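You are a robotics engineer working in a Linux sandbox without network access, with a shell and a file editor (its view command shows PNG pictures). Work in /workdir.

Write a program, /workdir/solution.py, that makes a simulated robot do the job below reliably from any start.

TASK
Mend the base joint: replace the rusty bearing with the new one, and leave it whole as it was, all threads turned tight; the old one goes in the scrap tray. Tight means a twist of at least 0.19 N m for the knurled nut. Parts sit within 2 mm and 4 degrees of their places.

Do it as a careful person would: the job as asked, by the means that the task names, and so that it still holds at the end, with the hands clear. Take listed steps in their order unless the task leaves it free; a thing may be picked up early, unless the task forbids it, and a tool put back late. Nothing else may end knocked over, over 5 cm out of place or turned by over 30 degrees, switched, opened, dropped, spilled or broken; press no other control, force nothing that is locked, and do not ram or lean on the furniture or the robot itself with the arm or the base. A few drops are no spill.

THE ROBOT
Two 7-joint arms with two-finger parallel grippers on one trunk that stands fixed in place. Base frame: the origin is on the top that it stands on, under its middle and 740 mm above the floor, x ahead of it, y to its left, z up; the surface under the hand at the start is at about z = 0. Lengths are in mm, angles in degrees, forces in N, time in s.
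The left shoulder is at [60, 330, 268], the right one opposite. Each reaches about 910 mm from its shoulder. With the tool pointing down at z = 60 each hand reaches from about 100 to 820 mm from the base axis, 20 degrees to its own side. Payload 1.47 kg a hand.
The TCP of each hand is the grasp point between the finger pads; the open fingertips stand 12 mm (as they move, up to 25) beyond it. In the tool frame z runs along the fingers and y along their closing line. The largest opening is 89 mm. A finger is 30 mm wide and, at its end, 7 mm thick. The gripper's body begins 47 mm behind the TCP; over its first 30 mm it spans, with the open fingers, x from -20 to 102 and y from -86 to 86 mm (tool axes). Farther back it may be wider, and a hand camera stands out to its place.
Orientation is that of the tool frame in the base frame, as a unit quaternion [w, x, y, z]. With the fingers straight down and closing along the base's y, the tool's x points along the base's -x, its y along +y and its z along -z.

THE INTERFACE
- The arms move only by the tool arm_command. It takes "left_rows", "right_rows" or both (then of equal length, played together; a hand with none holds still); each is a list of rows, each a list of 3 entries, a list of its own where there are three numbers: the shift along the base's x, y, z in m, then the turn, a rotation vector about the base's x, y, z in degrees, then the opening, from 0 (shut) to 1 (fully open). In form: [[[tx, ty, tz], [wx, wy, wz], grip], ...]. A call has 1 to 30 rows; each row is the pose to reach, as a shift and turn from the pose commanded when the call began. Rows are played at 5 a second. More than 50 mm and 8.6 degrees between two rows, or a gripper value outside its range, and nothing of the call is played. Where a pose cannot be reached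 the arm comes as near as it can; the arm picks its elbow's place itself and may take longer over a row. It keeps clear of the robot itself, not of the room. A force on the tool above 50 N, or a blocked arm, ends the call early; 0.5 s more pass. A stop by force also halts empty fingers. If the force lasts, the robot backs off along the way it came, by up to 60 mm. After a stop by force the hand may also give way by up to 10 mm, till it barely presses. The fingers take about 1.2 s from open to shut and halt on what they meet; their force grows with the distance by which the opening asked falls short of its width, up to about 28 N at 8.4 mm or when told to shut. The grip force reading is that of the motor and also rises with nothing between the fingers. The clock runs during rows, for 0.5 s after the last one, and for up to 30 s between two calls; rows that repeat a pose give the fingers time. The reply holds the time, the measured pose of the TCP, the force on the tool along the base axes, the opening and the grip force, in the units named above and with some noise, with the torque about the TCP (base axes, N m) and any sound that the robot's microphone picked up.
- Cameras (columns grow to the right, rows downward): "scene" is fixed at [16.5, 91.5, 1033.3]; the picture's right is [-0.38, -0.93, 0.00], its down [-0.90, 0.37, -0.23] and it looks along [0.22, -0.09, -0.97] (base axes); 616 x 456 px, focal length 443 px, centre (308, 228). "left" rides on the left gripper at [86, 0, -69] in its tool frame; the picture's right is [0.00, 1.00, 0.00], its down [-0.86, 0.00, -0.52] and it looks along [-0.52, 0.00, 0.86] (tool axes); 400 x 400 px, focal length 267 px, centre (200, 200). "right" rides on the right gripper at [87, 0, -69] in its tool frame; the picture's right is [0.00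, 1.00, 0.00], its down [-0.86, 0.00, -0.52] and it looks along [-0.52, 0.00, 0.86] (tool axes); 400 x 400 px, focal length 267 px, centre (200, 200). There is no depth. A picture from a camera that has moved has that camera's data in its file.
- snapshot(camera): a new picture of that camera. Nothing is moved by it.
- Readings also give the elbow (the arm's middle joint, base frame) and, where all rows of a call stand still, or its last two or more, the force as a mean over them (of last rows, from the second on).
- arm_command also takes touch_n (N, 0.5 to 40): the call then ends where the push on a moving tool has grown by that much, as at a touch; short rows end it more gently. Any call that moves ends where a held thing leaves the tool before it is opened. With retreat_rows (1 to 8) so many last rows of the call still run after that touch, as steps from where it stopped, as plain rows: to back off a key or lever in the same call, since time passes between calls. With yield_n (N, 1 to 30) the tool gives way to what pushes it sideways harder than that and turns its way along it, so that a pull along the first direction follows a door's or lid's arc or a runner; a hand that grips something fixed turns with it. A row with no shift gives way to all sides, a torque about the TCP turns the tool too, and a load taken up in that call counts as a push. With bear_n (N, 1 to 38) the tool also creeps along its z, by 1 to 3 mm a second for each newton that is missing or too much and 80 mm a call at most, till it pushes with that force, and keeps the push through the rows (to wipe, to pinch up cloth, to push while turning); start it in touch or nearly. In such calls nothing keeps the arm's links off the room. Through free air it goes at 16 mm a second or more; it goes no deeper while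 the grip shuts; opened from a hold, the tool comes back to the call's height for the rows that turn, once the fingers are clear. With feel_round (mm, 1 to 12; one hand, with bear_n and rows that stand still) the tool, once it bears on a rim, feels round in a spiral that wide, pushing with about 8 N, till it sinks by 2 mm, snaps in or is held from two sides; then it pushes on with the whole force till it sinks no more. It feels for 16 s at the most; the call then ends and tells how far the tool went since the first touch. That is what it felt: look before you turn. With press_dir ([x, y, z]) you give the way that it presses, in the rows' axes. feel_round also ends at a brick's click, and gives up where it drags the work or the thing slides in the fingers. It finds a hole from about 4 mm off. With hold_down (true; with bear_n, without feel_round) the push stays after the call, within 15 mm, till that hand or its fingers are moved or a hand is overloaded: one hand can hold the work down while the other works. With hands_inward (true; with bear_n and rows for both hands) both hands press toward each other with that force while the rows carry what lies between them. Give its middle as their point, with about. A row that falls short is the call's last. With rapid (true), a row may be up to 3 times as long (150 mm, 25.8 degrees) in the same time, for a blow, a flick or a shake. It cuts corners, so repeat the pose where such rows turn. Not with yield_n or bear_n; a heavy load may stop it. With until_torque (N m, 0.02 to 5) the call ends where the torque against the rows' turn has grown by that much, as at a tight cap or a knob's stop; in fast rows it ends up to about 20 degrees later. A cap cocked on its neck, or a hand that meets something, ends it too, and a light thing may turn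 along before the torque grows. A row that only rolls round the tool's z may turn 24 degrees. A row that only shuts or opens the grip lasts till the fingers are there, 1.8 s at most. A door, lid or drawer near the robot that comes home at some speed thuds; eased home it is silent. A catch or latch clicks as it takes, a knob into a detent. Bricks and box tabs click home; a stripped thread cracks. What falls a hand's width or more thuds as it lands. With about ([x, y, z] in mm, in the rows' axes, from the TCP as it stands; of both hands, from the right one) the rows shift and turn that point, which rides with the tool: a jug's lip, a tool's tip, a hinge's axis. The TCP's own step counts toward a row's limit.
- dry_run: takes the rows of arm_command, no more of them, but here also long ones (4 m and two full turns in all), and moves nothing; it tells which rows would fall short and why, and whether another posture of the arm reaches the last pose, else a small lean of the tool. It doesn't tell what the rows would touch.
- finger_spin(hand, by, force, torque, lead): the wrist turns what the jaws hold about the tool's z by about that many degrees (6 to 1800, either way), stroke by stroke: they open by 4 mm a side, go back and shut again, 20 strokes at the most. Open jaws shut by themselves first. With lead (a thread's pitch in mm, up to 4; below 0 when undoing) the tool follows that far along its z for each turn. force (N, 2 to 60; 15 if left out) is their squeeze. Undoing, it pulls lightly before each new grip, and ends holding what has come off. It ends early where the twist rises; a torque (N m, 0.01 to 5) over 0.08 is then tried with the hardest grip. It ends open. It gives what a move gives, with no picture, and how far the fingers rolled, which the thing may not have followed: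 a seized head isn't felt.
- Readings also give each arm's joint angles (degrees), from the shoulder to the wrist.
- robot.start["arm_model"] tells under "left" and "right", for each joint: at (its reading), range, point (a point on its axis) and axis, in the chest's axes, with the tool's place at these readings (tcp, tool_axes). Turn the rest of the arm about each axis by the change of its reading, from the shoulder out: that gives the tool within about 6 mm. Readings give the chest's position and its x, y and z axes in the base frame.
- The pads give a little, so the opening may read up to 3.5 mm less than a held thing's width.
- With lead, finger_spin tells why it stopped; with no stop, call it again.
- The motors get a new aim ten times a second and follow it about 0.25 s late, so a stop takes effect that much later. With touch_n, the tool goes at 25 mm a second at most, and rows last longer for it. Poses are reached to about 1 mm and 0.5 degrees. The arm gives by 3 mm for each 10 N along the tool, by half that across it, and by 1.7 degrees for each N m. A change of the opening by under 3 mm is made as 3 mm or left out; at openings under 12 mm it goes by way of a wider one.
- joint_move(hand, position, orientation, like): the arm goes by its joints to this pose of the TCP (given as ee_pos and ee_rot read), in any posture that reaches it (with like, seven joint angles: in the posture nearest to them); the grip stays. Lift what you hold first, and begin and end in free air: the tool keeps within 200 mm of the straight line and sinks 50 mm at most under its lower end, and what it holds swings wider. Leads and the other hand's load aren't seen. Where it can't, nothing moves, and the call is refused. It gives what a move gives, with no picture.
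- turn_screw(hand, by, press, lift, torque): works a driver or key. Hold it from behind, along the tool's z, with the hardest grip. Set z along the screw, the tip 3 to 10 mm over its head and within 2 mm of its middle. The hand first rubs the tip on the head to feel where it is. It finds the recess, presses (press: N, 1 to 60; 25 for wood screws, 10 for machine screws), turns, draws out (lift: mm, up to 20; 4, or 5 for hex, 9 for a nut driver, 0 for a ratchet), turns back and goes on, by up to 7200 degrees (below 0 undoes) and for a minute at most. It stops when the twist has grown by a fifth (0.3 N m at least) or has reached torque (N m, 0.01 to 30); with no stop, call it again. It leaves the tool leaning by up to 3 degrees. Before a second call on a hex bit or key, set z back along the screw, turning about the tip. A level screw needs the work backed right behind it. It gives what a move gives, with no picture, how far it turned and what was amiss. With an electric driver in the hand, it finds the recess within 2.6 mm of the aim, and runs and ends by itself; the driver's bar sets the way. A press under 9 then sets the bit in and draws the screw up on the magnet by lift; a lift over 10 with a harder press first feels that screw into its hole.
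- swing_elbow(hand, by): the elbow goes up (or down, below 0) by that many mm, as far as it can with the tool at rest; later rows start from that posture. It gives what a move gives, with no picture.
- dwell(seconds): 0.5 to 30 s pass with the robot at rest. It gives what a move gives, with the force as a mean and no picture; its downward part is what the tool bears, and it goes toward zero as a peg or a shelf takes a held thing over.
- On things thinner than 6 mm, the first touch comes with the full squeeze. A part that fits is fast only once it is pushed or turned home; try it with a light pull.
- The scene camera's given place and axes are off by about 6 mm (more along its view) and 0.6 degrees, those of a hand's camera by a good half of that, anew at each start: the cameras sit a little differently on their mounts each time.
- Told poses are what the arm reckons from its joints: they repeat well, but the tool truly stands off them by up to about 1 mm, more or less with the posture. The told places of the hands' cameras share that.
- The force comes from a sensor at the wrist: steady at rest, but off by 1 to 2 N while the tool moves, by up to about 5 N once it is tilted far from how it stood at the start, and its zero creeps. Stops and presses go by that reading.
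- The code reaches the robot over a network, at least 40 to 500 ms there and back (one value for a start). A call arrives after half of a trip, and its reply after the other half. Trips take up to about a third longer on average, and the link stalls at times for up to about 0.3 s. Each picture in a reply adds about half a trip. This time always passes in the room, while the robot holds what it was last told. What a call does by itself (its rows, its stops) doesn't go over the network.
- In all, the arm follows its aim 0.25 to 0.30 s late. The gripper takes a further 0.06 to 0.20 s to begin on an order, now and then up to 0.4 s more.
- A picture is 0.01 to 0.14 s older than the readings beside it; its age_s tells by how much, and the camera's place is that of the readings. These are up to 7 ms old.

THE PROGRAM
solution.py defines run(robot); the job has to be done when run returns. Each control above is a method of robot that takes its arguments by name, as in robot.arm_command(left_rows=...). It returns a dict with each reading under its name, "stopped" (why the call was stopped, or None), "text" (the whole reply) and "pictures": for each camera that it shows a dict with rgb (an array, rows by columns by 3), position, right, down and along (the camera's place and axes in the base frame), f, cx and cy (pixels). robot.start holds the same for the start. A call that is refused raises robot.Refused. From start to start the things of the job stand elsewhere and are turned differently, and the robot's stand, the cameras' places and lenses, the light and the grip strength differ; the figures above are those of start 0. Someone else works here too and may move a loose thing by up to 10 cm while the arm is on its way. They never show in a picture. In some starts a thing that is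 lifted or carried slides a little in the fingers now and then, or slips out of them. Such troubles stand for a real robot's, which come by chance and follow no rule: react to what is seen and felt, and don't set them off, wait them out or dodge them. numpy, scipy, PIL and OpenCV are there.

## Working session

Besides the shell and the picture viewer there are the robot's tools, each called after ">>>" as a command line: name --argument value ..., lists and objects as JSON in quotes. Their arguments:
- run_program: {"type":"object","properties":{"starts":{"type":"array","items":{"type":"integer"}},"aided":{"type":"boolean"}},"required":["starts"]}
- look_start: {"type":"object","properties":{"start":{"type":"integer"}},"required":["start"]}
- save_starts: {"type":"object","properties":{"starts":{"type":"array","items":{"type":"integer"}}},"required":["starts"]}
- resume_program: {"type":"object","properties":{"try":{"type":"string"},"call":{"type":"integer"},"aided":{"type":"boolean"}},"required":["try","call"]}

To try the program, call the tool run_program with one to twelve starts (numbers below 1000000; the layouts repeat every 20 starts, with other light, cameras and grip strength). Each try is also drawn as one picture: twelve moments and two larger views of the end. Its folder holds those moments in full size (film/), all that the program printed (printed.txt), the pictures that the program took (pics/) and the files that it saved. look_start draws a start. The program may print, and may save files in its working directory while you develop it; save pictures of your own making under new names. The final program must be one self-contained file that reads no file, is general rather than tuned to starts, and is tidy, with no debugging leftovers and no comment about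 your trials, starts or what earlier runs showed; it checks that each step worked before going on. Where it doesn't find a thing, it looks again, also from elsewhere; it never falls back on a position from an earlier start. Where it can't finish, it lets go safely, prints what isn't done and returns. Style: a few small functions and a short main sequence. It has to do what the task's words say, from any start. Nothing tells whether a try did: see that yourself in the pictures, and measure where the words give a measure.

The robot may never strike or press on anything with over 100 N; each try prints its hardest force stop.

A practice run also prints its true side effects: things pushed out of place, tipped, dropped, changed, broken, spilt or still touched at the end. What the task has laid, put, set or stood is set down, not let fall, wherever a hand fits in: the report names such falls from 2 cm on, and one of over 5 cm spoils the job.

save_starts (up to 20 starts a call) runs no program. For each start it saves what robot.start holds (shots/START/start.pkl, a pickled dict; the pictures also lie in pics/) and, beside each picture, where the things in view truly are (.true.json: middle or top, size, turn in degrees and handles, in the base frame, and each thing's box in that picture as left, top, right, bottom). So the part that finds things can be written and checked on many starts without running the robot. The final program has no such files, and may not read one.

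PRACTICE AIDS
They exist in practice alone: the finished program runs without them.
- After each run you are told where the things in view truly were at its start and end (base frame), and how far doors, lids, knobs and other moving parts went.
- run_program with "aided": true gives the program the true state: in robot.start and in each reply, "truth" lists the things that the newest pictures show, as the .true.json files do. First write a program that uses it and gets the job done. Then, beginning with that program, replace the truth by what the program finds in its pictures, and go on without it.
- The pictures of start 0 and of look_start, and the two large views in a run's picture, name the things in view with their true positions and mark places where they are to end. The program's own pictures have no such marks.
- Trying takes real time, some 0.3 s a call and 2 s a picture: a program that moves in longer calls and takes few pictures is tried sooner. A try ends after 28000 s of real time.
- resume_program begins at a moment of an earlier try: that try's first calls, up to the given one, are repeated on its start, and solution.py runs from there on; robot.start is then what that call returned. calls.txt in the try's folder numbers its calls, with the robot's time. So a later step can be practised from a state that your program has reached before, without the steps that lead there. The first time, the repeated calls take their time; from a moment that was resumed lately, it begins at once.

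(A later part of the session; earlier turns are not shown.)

```bash
cd /workdir && cat > dev/ls_log.py <<'E'
import pickle,sys
L=pickle.load(open(sys.argv[1]+'/log.pkl','rb'))
for i,e in enumerate(L): print(i,e['tag'],e['hand'],e.get('pos'),round(e.get('yaw',0)))
E
python dev/ls_log.py runs/015_start2; cat dev/mont.py; python - <<'E'
import pickle
L=pickle.load(open('/workdir/runs/015_start2/log.pkl','rb'))
for t in L[0]['truth']: print(t)
E
```

```text
0 start scene None 0
1 survey left [346.7 191.1 299.2] 274
2 survey left [346.9 191.  299.6] 194
3 survey left [346.9 190.8 299.4] 114
4 survey left [347.  190.8 299.3] 34
5 survey left [346.2 191.4 174.7] 34
6 survey left [346.7 191.2 174.8] 154
7 survey left [346.4 191.3 174.8] 274
8 rest scene None 0
9 onspindle:dust cap left [347.  191.3 184.8] 154
10 gripped:dust cap left [346.2 191.1 150.8] 154
11 lifted:dust cap left [346.5 191.4 184.9] 154
12 carried:dust cap left [324.5 345.3 184.9] 143
13 put:dust cap left [324.7 345.1 120.6] 143
14 onspindle:knurled nut left [346.5 191.1 185.7] 34
15 lifted:knurled nut left [346.7 191.5 185.5] 274
16 carried:knurled nut left [470.3 311.  184.6] 277
17 put:knurled nut left [468.9 309.9 119.8] 277
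18 onspindle:turntable plate left [346.8 191.1 185.2] 154
19 gripped:turntable plate left [346.7 190.8 124.6] 154
20 lifted:turntable plate left [346.8 191.  185.7] 154
21 carried:turntable plate left [409.4 379.4 185.3] 158
22 put:turntable plate left [409.5 380.6 120. ] 158
23 onspindle:toothed pulley left [346.4 190.5 184.6] 154
24 gripped:toothed pulley left [346.6 190.9 110.6] 154
25 lifted:toothed pulley left [346.9 191.2 185.5] 154
26 carried:toothed pulley left [294.3 420.2 184.9] 151
27 put:toothed pulley left [294.9 420.3 120. ] 151
28 onspindle:brass spacer left [346.8 192.  185.2] 154
29 gripped:brass spacer left [346.9 191.5  92. ] 154
30 lifted:brass spacer left [346.4 191.5 185.1] 154
31 carried:brass spacer left [545.  325.6 184.6] 149
32 put:brass spacer left [544.5 325.1 120. ] 150
33 tray left [189.2  51.  185.2] 115
34 onspindle:rusty bearing left [347.4 191.3 185.2] 154
35 gripped:rusty bearing left [346.2 191.2  84.6] 154
36 lifted:rusty bearing left [346.9 191.7 185.9] 154
37 carried:rusty bearing left [189.1  50.9 185.1] 155
38 put:rusty bearing left [189.2  51.7 120.6] 155
39 look185:new bearing left [551.6 243.4 185.3] 260
40 look80:new bearing left [551.4 242.8  80.6] 260
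41 gripped:new bearing left [551.5 243.2  24.7] 260
42 lifted:new bearing left [551.9 242.6 186.1] 260
43 carried:new bearing left [346.4 191.7 184.9] 154
44 fitted:new bearing left [346.6 191.3  85.1] 154
45 onspindle:new bearing left [346.1 191.  185.1] 154
46 look185:brass spacer left [544.4 324.6 186.3] 149
47 look80:brass spacer left [544.2 324.5  81.2] 149
48 gripped:brass spacer left [545.2 324.6  27.2] 149
49 lifted:brass spacer left [544.4 325.  185.4] 149
50 carried:brass spacer left [346.3 191.5 186. ] 154
51 fitted:brass spacer left [347.1 190.9  93.4] 154
52 onspindle:brass spacer left [346.3 191.9 184.5] 154
53 look185:toothed pulley left [294.9 420.  184.4] 151
54 look80:toothed pulley left [294.6 420.3  80.1] 151
55 gripped:toothed pulley left [294.6 420.2  34.4] 151
56 lifted:toothed pulley left [294.3 420.6 184.8] 151
57 carried:toothed pulley left [347.1 192.  183.9] 154
58 fitted:toothed pulley left [346.9 191.2 110.4] 154
59 onspindle:toothed pulley left [346.6 191.  185.2] 154
60 look185:turntable plate left [409.8 378.5 186. ] 158
61 look80:turntable plate left [409.5 379.6  80.3] 158
62 search scene None 0
63 look185:turntable plate left [489.4 406.5 185.4] 150
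64 look80:turntable plate left [488.9 406.8  80.3] 150
65 gripped:turntable plate left [488.9 406.2  29.4] 150
66 lifted:turntable plate left [488.7 406.4 184.9] 150
67 carried:turntable plate left [346.4 191.7 185.1] 146
68 fitted:turntable plate left [347.1 191.  124.3] 147
69 onspindle:turntable plate left [347.  191.3 184.9] 147
70 look185:knurled nut left [469.8 308.7 184.6] 157
71 look80:knurled nut left [469.7 309.   79.4] 157
72 gripped:knurled nut left [469.4 309.   25.6] 157
73 lifted:knurled nut left [469.2 309.2 184.8] 157
74 carried:knurled nut left [346. 191. 185.] 154
75 onspindle:knurled nut left [346.5 190.8 185.1] 178
76 look185:dust cap left [324.2 345.2 185.4] 143
77 look80:dust cap left [324.1 344.5  79.9] 143
78 gripped:dust cap left [323.8 345.   26.4] 143
79 lifted:dust cap left [324.6 345.2 185.2] 143
80 carried:dust cap left [346.6 190.7 185. ] 154
81 fitted:dust cap left [345.9 191.1 150.3] 155
82 onspindle:dust cap left [346.7 191.  186.1] 155
83 onspindle:dust cap left [346.5 191.4 184.9] 155
84 end scene None 0
import sys,glob
from PIL import Image, ImageDraw
# mont.py out scale cols files...
out,sc,cols=sys.argv[1],float(sys.argv[2]),int(sys.argv[3]); fs=sys.argv[4:]
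ims=[Image.open(f).convert('RGB') for f in fs]
w=int(max(i.width for i in ims)*sc);h=int(max(i.height for i in ims)*sc)
m=Image.new('RGB',(w*cols,h*((len(ims)+cols-1)//cols)))
for k,(i,f) in enumerate(zip(ims,fs)):
    a=i.resize((int(i.width*sc),int(i.height*sc)),Image.LANCZOS); ImageDraw.Draw(a).text((3,3),f[-32:],fill=(255,255,0))
    m.paste(a,(w*(k%cols),h*(k//cols)))
m.save(out)
{'name': 'new bearing', 'centre': [552.0, 243.0, 7.0], 'size': [47.0, 47.0, 14.0], 'yaw': -97.0, 'tilt': 0, 'foot_top_z': [0.0, 14.0]}
{'name': 'toothed pulley', 'centre': [347.0, 191.0, 88.0], 'size': [86.0, 86.0, 24.0], 'yaw': -135.0, 'tilt': 0, 'foot_top_z': [76.0, 100.0]}
{'name': 'turntable plate', 'centre': [347.0, 191.0, 103.0], 'size': [100.0, 100.0, 15.0], 'yaw': -135.0, 'tilt': 0, 'foot_top_z': [95.0, 110.0]}
{'name': 'knurled nut', 'centre': [347.0, 191.0, 117.0], 'size': [36.0, 36.0, 12.0], 'yaw': -135.0, 'tilt': 0, 'foot_top_z': [111.0, 123.0]}
{'name': 'dust cap', 'centre': [347.0, 191.0, 132.0], 'size': [19.0, 19.0, 15.0], 'yaw': -135.0, 'tilt': 0, 'foot_top_z': [124.0, 139.0]}
{'name': 'joint scrap', 'top': [190.0, 51.0, 4.0], 'size': [104.0, 84.0], 'yaw': -156.0}
{'name': 'base joint leaflet', 'centre': [522.0, -38.0, 133.0], 'size': [420.0, 193.0, 265.0], 'yaw': -139.0, 'tilt': 0, 'foot_top_z': [0.0, 265.0]}
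{'name': 'scrap tray', 'centre': [190.0, 51.0, 11.0], 'size': [110.0, 90.0, 22.0], 'yaw': -156.0, 'tilt': 0, 'foot_top_z': [0.0, 22.0]}
```

```bash
cd /workdir && cat > dev/data.py <<'E'
import pickle,glob,os,numpy as np,cv2
def logs():
    out={}
    for d in sorted(glob.glob('/workdir/runs/*/log.pkl')):
        out[d.split('/')[-2]]=d
    return out
def load(n): return pickle.load(open(f'/workdir/runs/{n}/log.pkl','rb'))
def sheet(ims,cols,path,scale=1,labels=None):
    ims=[np.ascontiguousarray(i if i.ndim==3 else np.dstack([i]*3)).astype(np.uint8) for i in ims]
    if scale!=1: ims=[cv2.resize(i,None,fx=scale,fy=scale,interpolation=cv2.INTER_AREA if scale<1 else cv2.INTER_CUBIC) for i in ims]
    h=max(i.shape[0] for i in ims); w=max(i.shape[1] for i in ims)
    rows=-(-len(ims)//cols); S=np.zeros((rows*h,cols*w,3),np.uint8)
    for k,i in enumerate(ims):
        i=i.copy()
        if labels: cv2.putText(i,str(labels[k]),(3,12),0,.4,(0,0,0),3); cv2.putText(i,str(labels[k]),(3,12),0,.4,(255,255,0),1)
        S[k//cols*h:k//cols*h+i.shape[0],k%cols*w:k%cols*w+i.shape[1]]=i
    cv2.imwrite(path,S[...,::-1])
E
cd dev && python - <<'E'
from data import *
L=load('015_start2')
E=[e for e in L if e['hand']!='scene']
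sheet([e['pic']['rgb'] for e in E[:20]],5,'/tmp/a.png',1,[e['tag'] for e in E[:20]])
E
```

```text
(no output)
```

View /tmp/a.png

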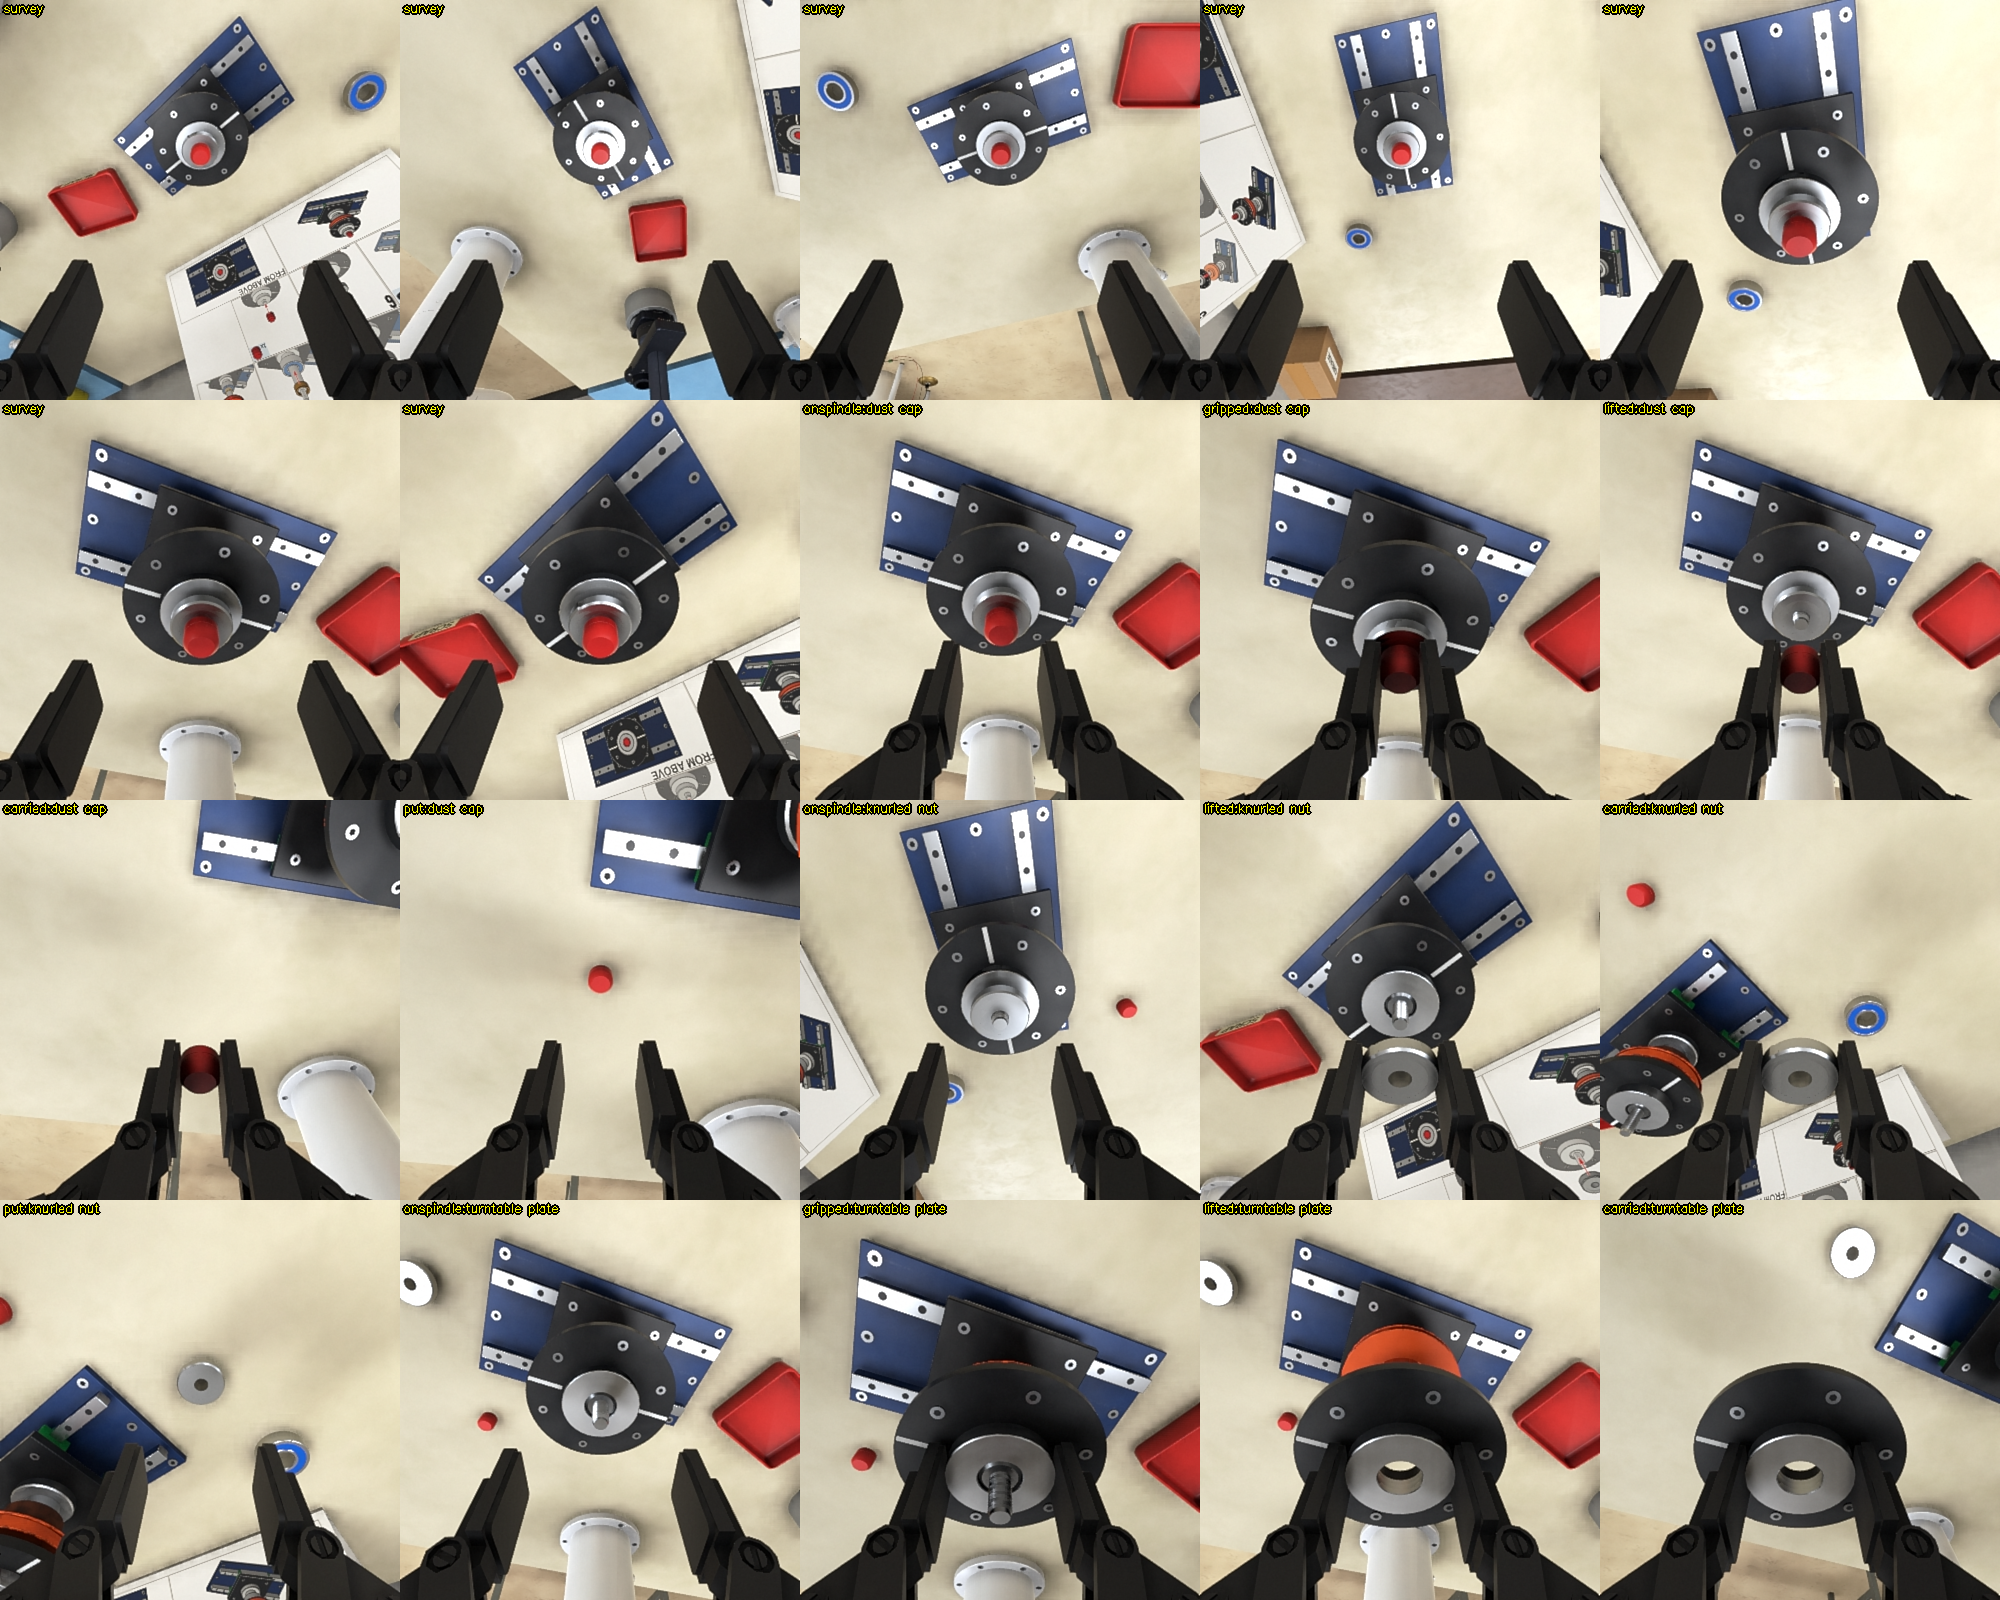

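```bash
cd /workdir/dev && python - <<'E'
from data import *
L=load('015_start2')
E=[e for e in L if e['hand']!='scene']
sheet([e['pic']['rgb'] for e in E[20:50]],6,'/tmp/a.png',.8,[e['tag'] for e in E[20:50]])
sheet([e['pic']['rgb'] for e in E[50:]],6,'/tmp/b.png',.8,[e['tag'] for e in E[50:]])
E
```

```text
(no output)
```

View /tmp/a.png

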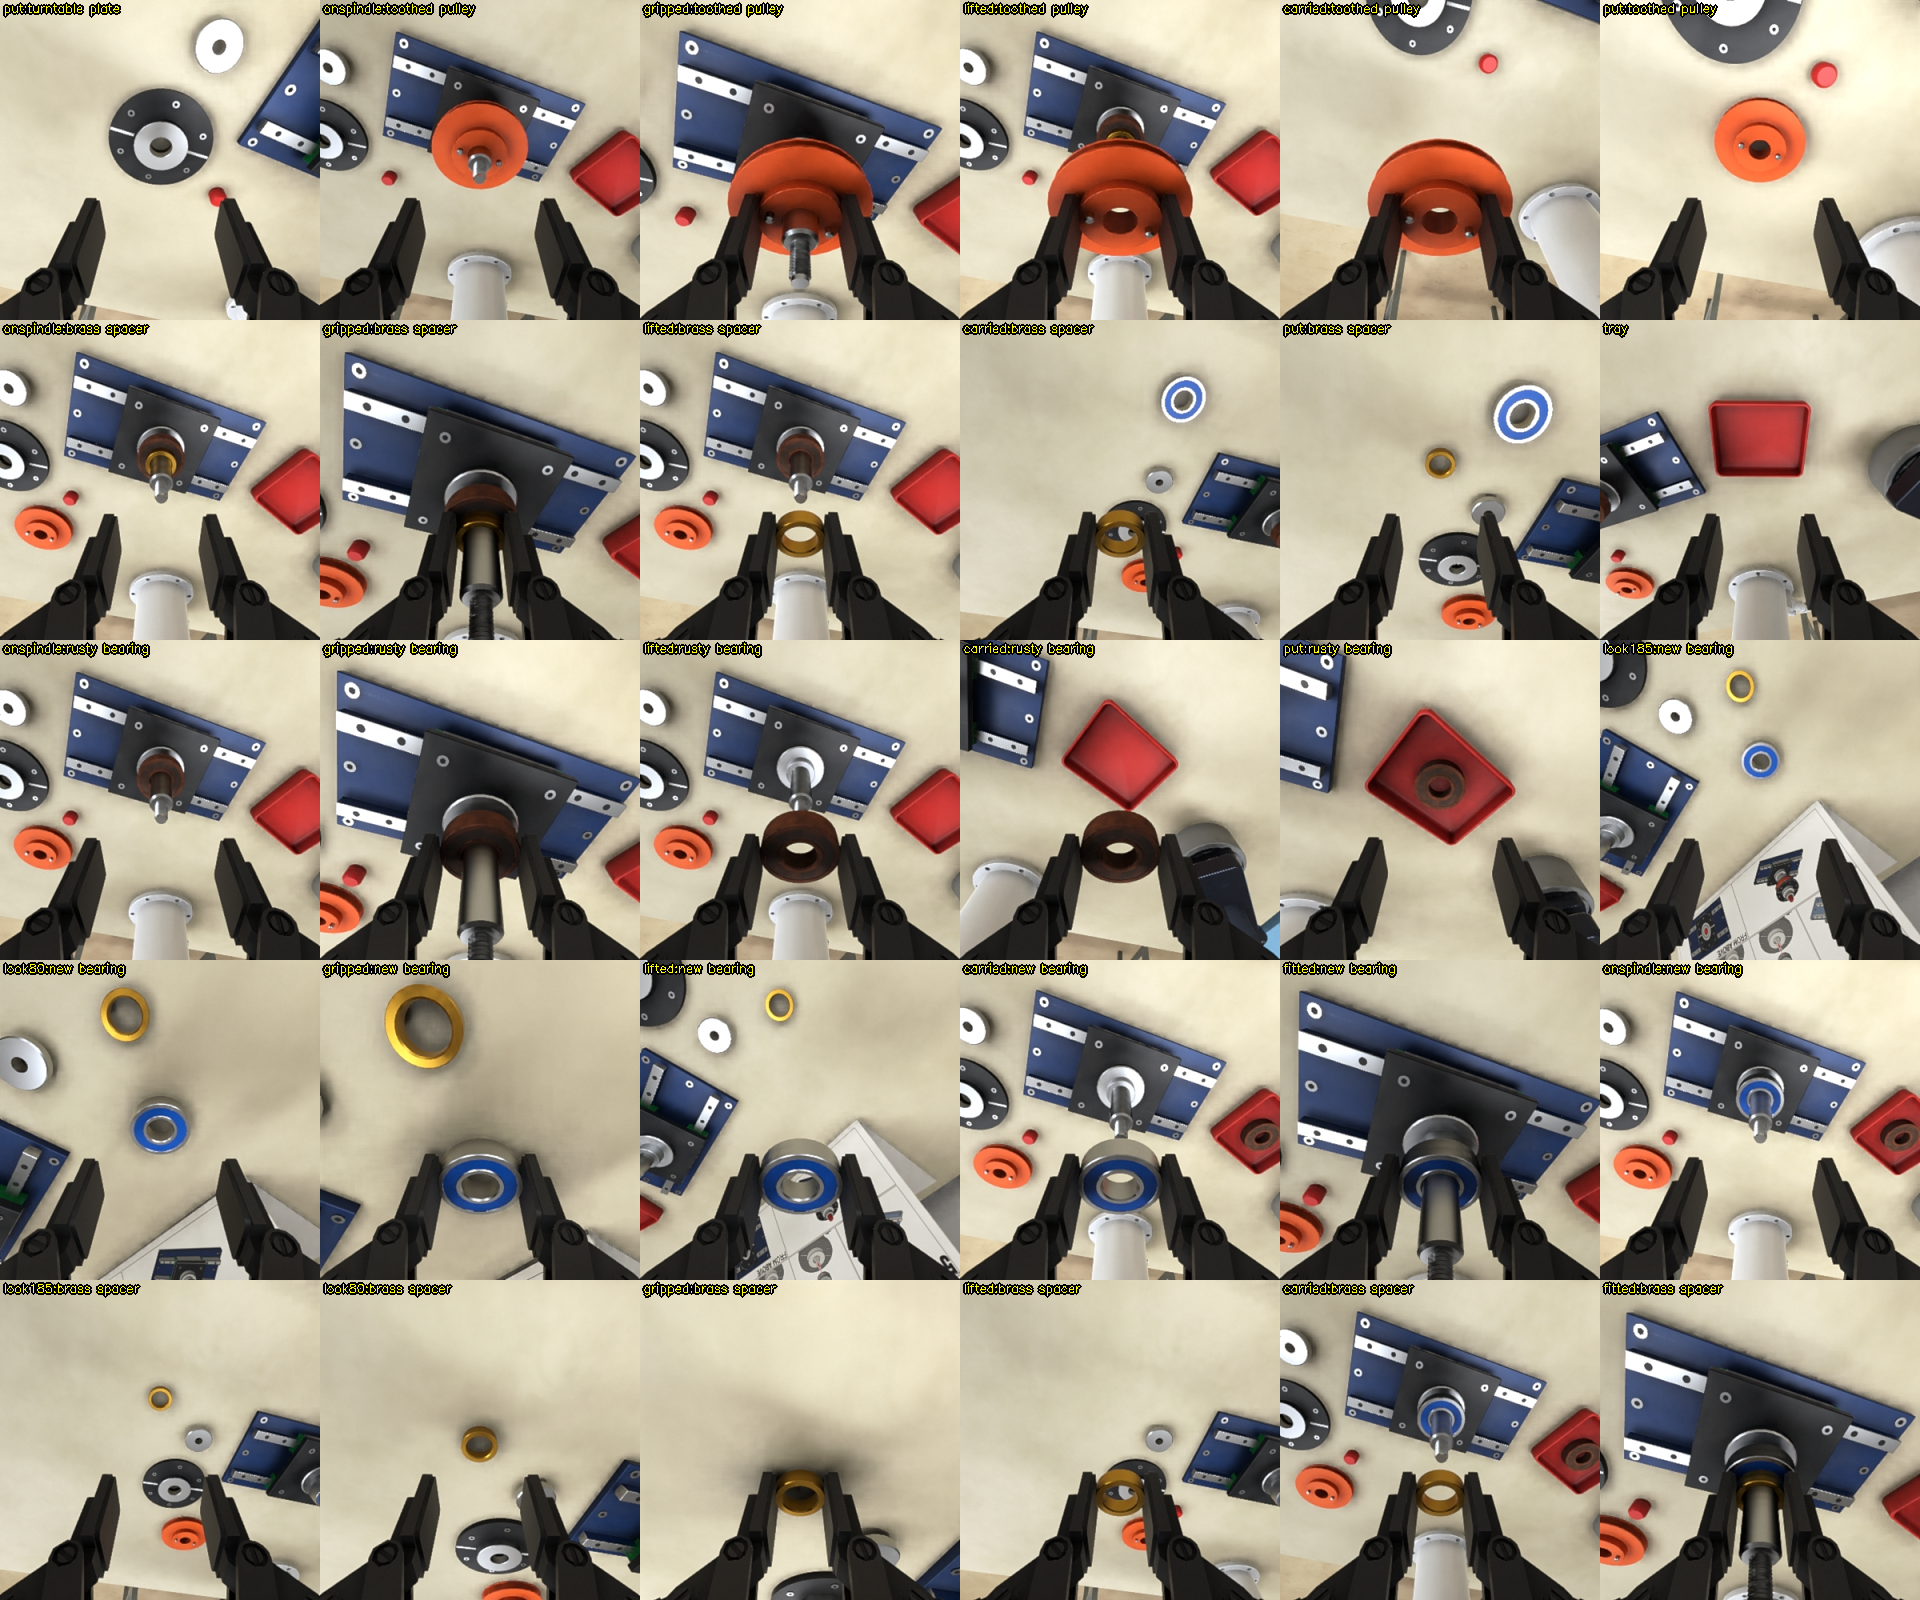

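View /tmp/b.png

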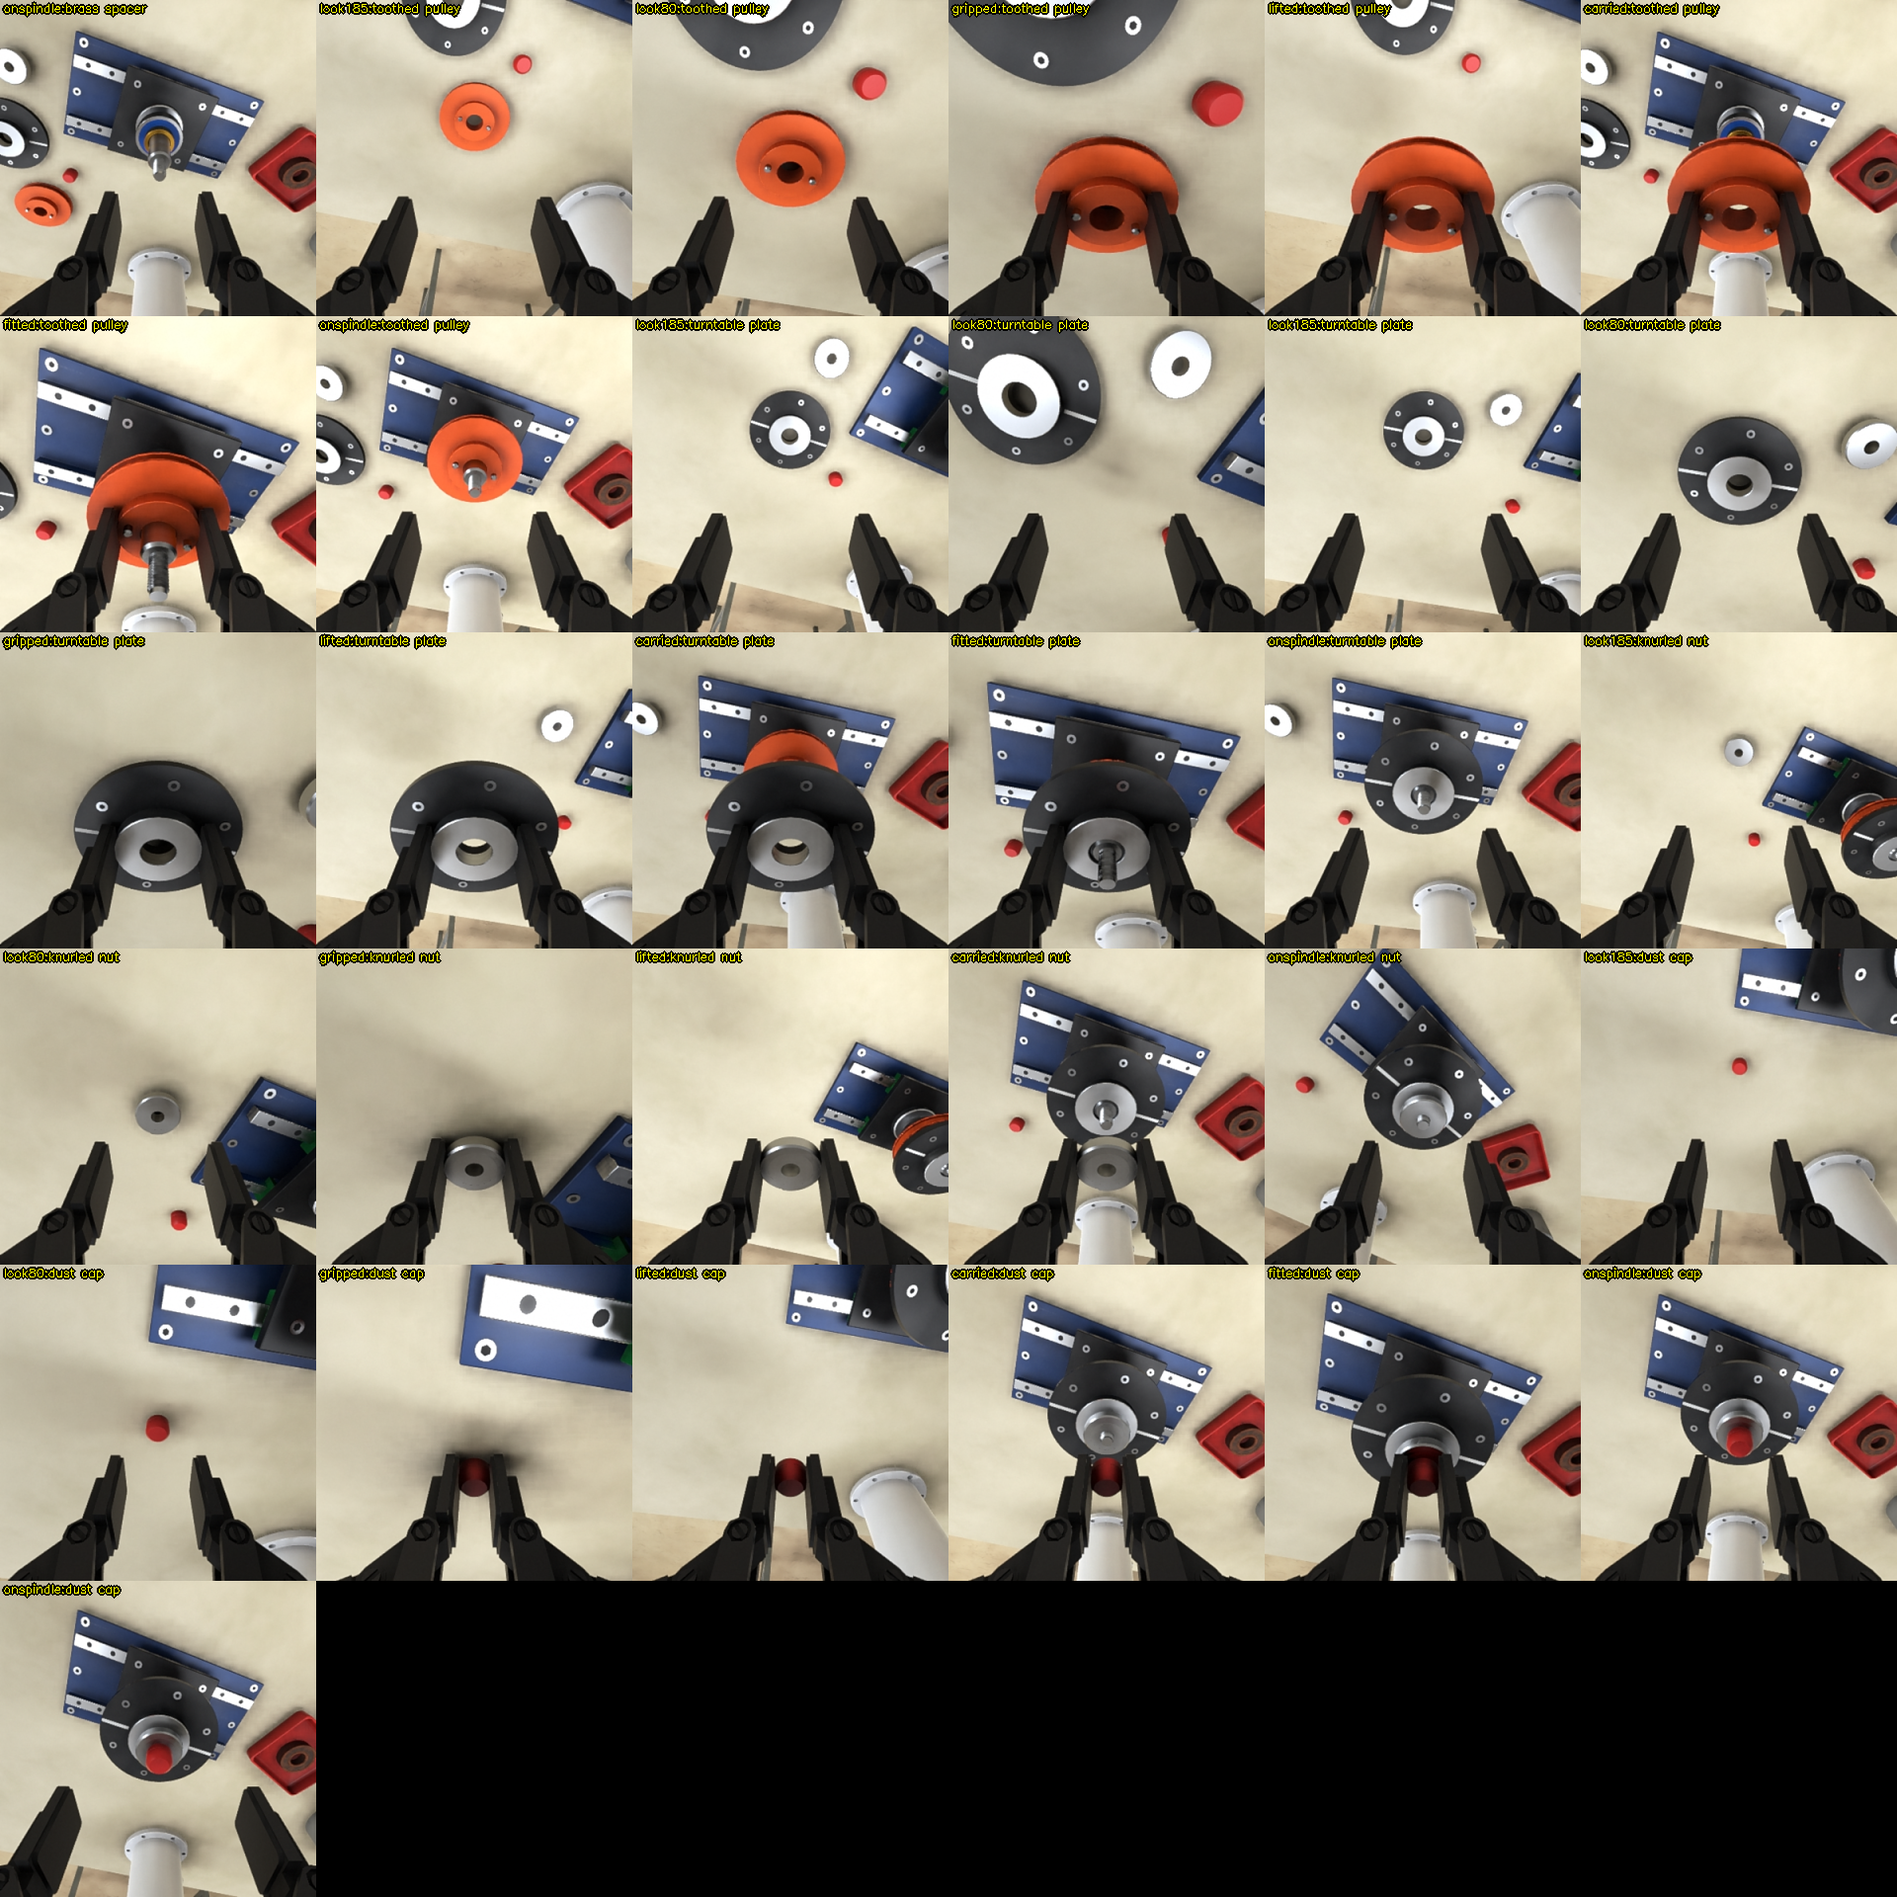

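```bash
cd /workdir/dev && python - <<'E'
from data import *
ims=[];lab=[]; sc=[];sl=[]
for n in logs():
    L=load(n)
    s=[e for e in L if e['tag']=='onspindle:brass spacer']
    if s: ims.append(s[0]['pic']['rgb']); lab.append(n)
    s=[e for e in L if e['tag']=='rest']
    if s: sc.append(s[0]['pic']['rgb']); sl.append(n)
sheet(ims,5,'/tmp/a.png',.9,lab); sheet(sc,4,'/tmp/b.png',.8,sl)
E
```

```text
(no output)
```

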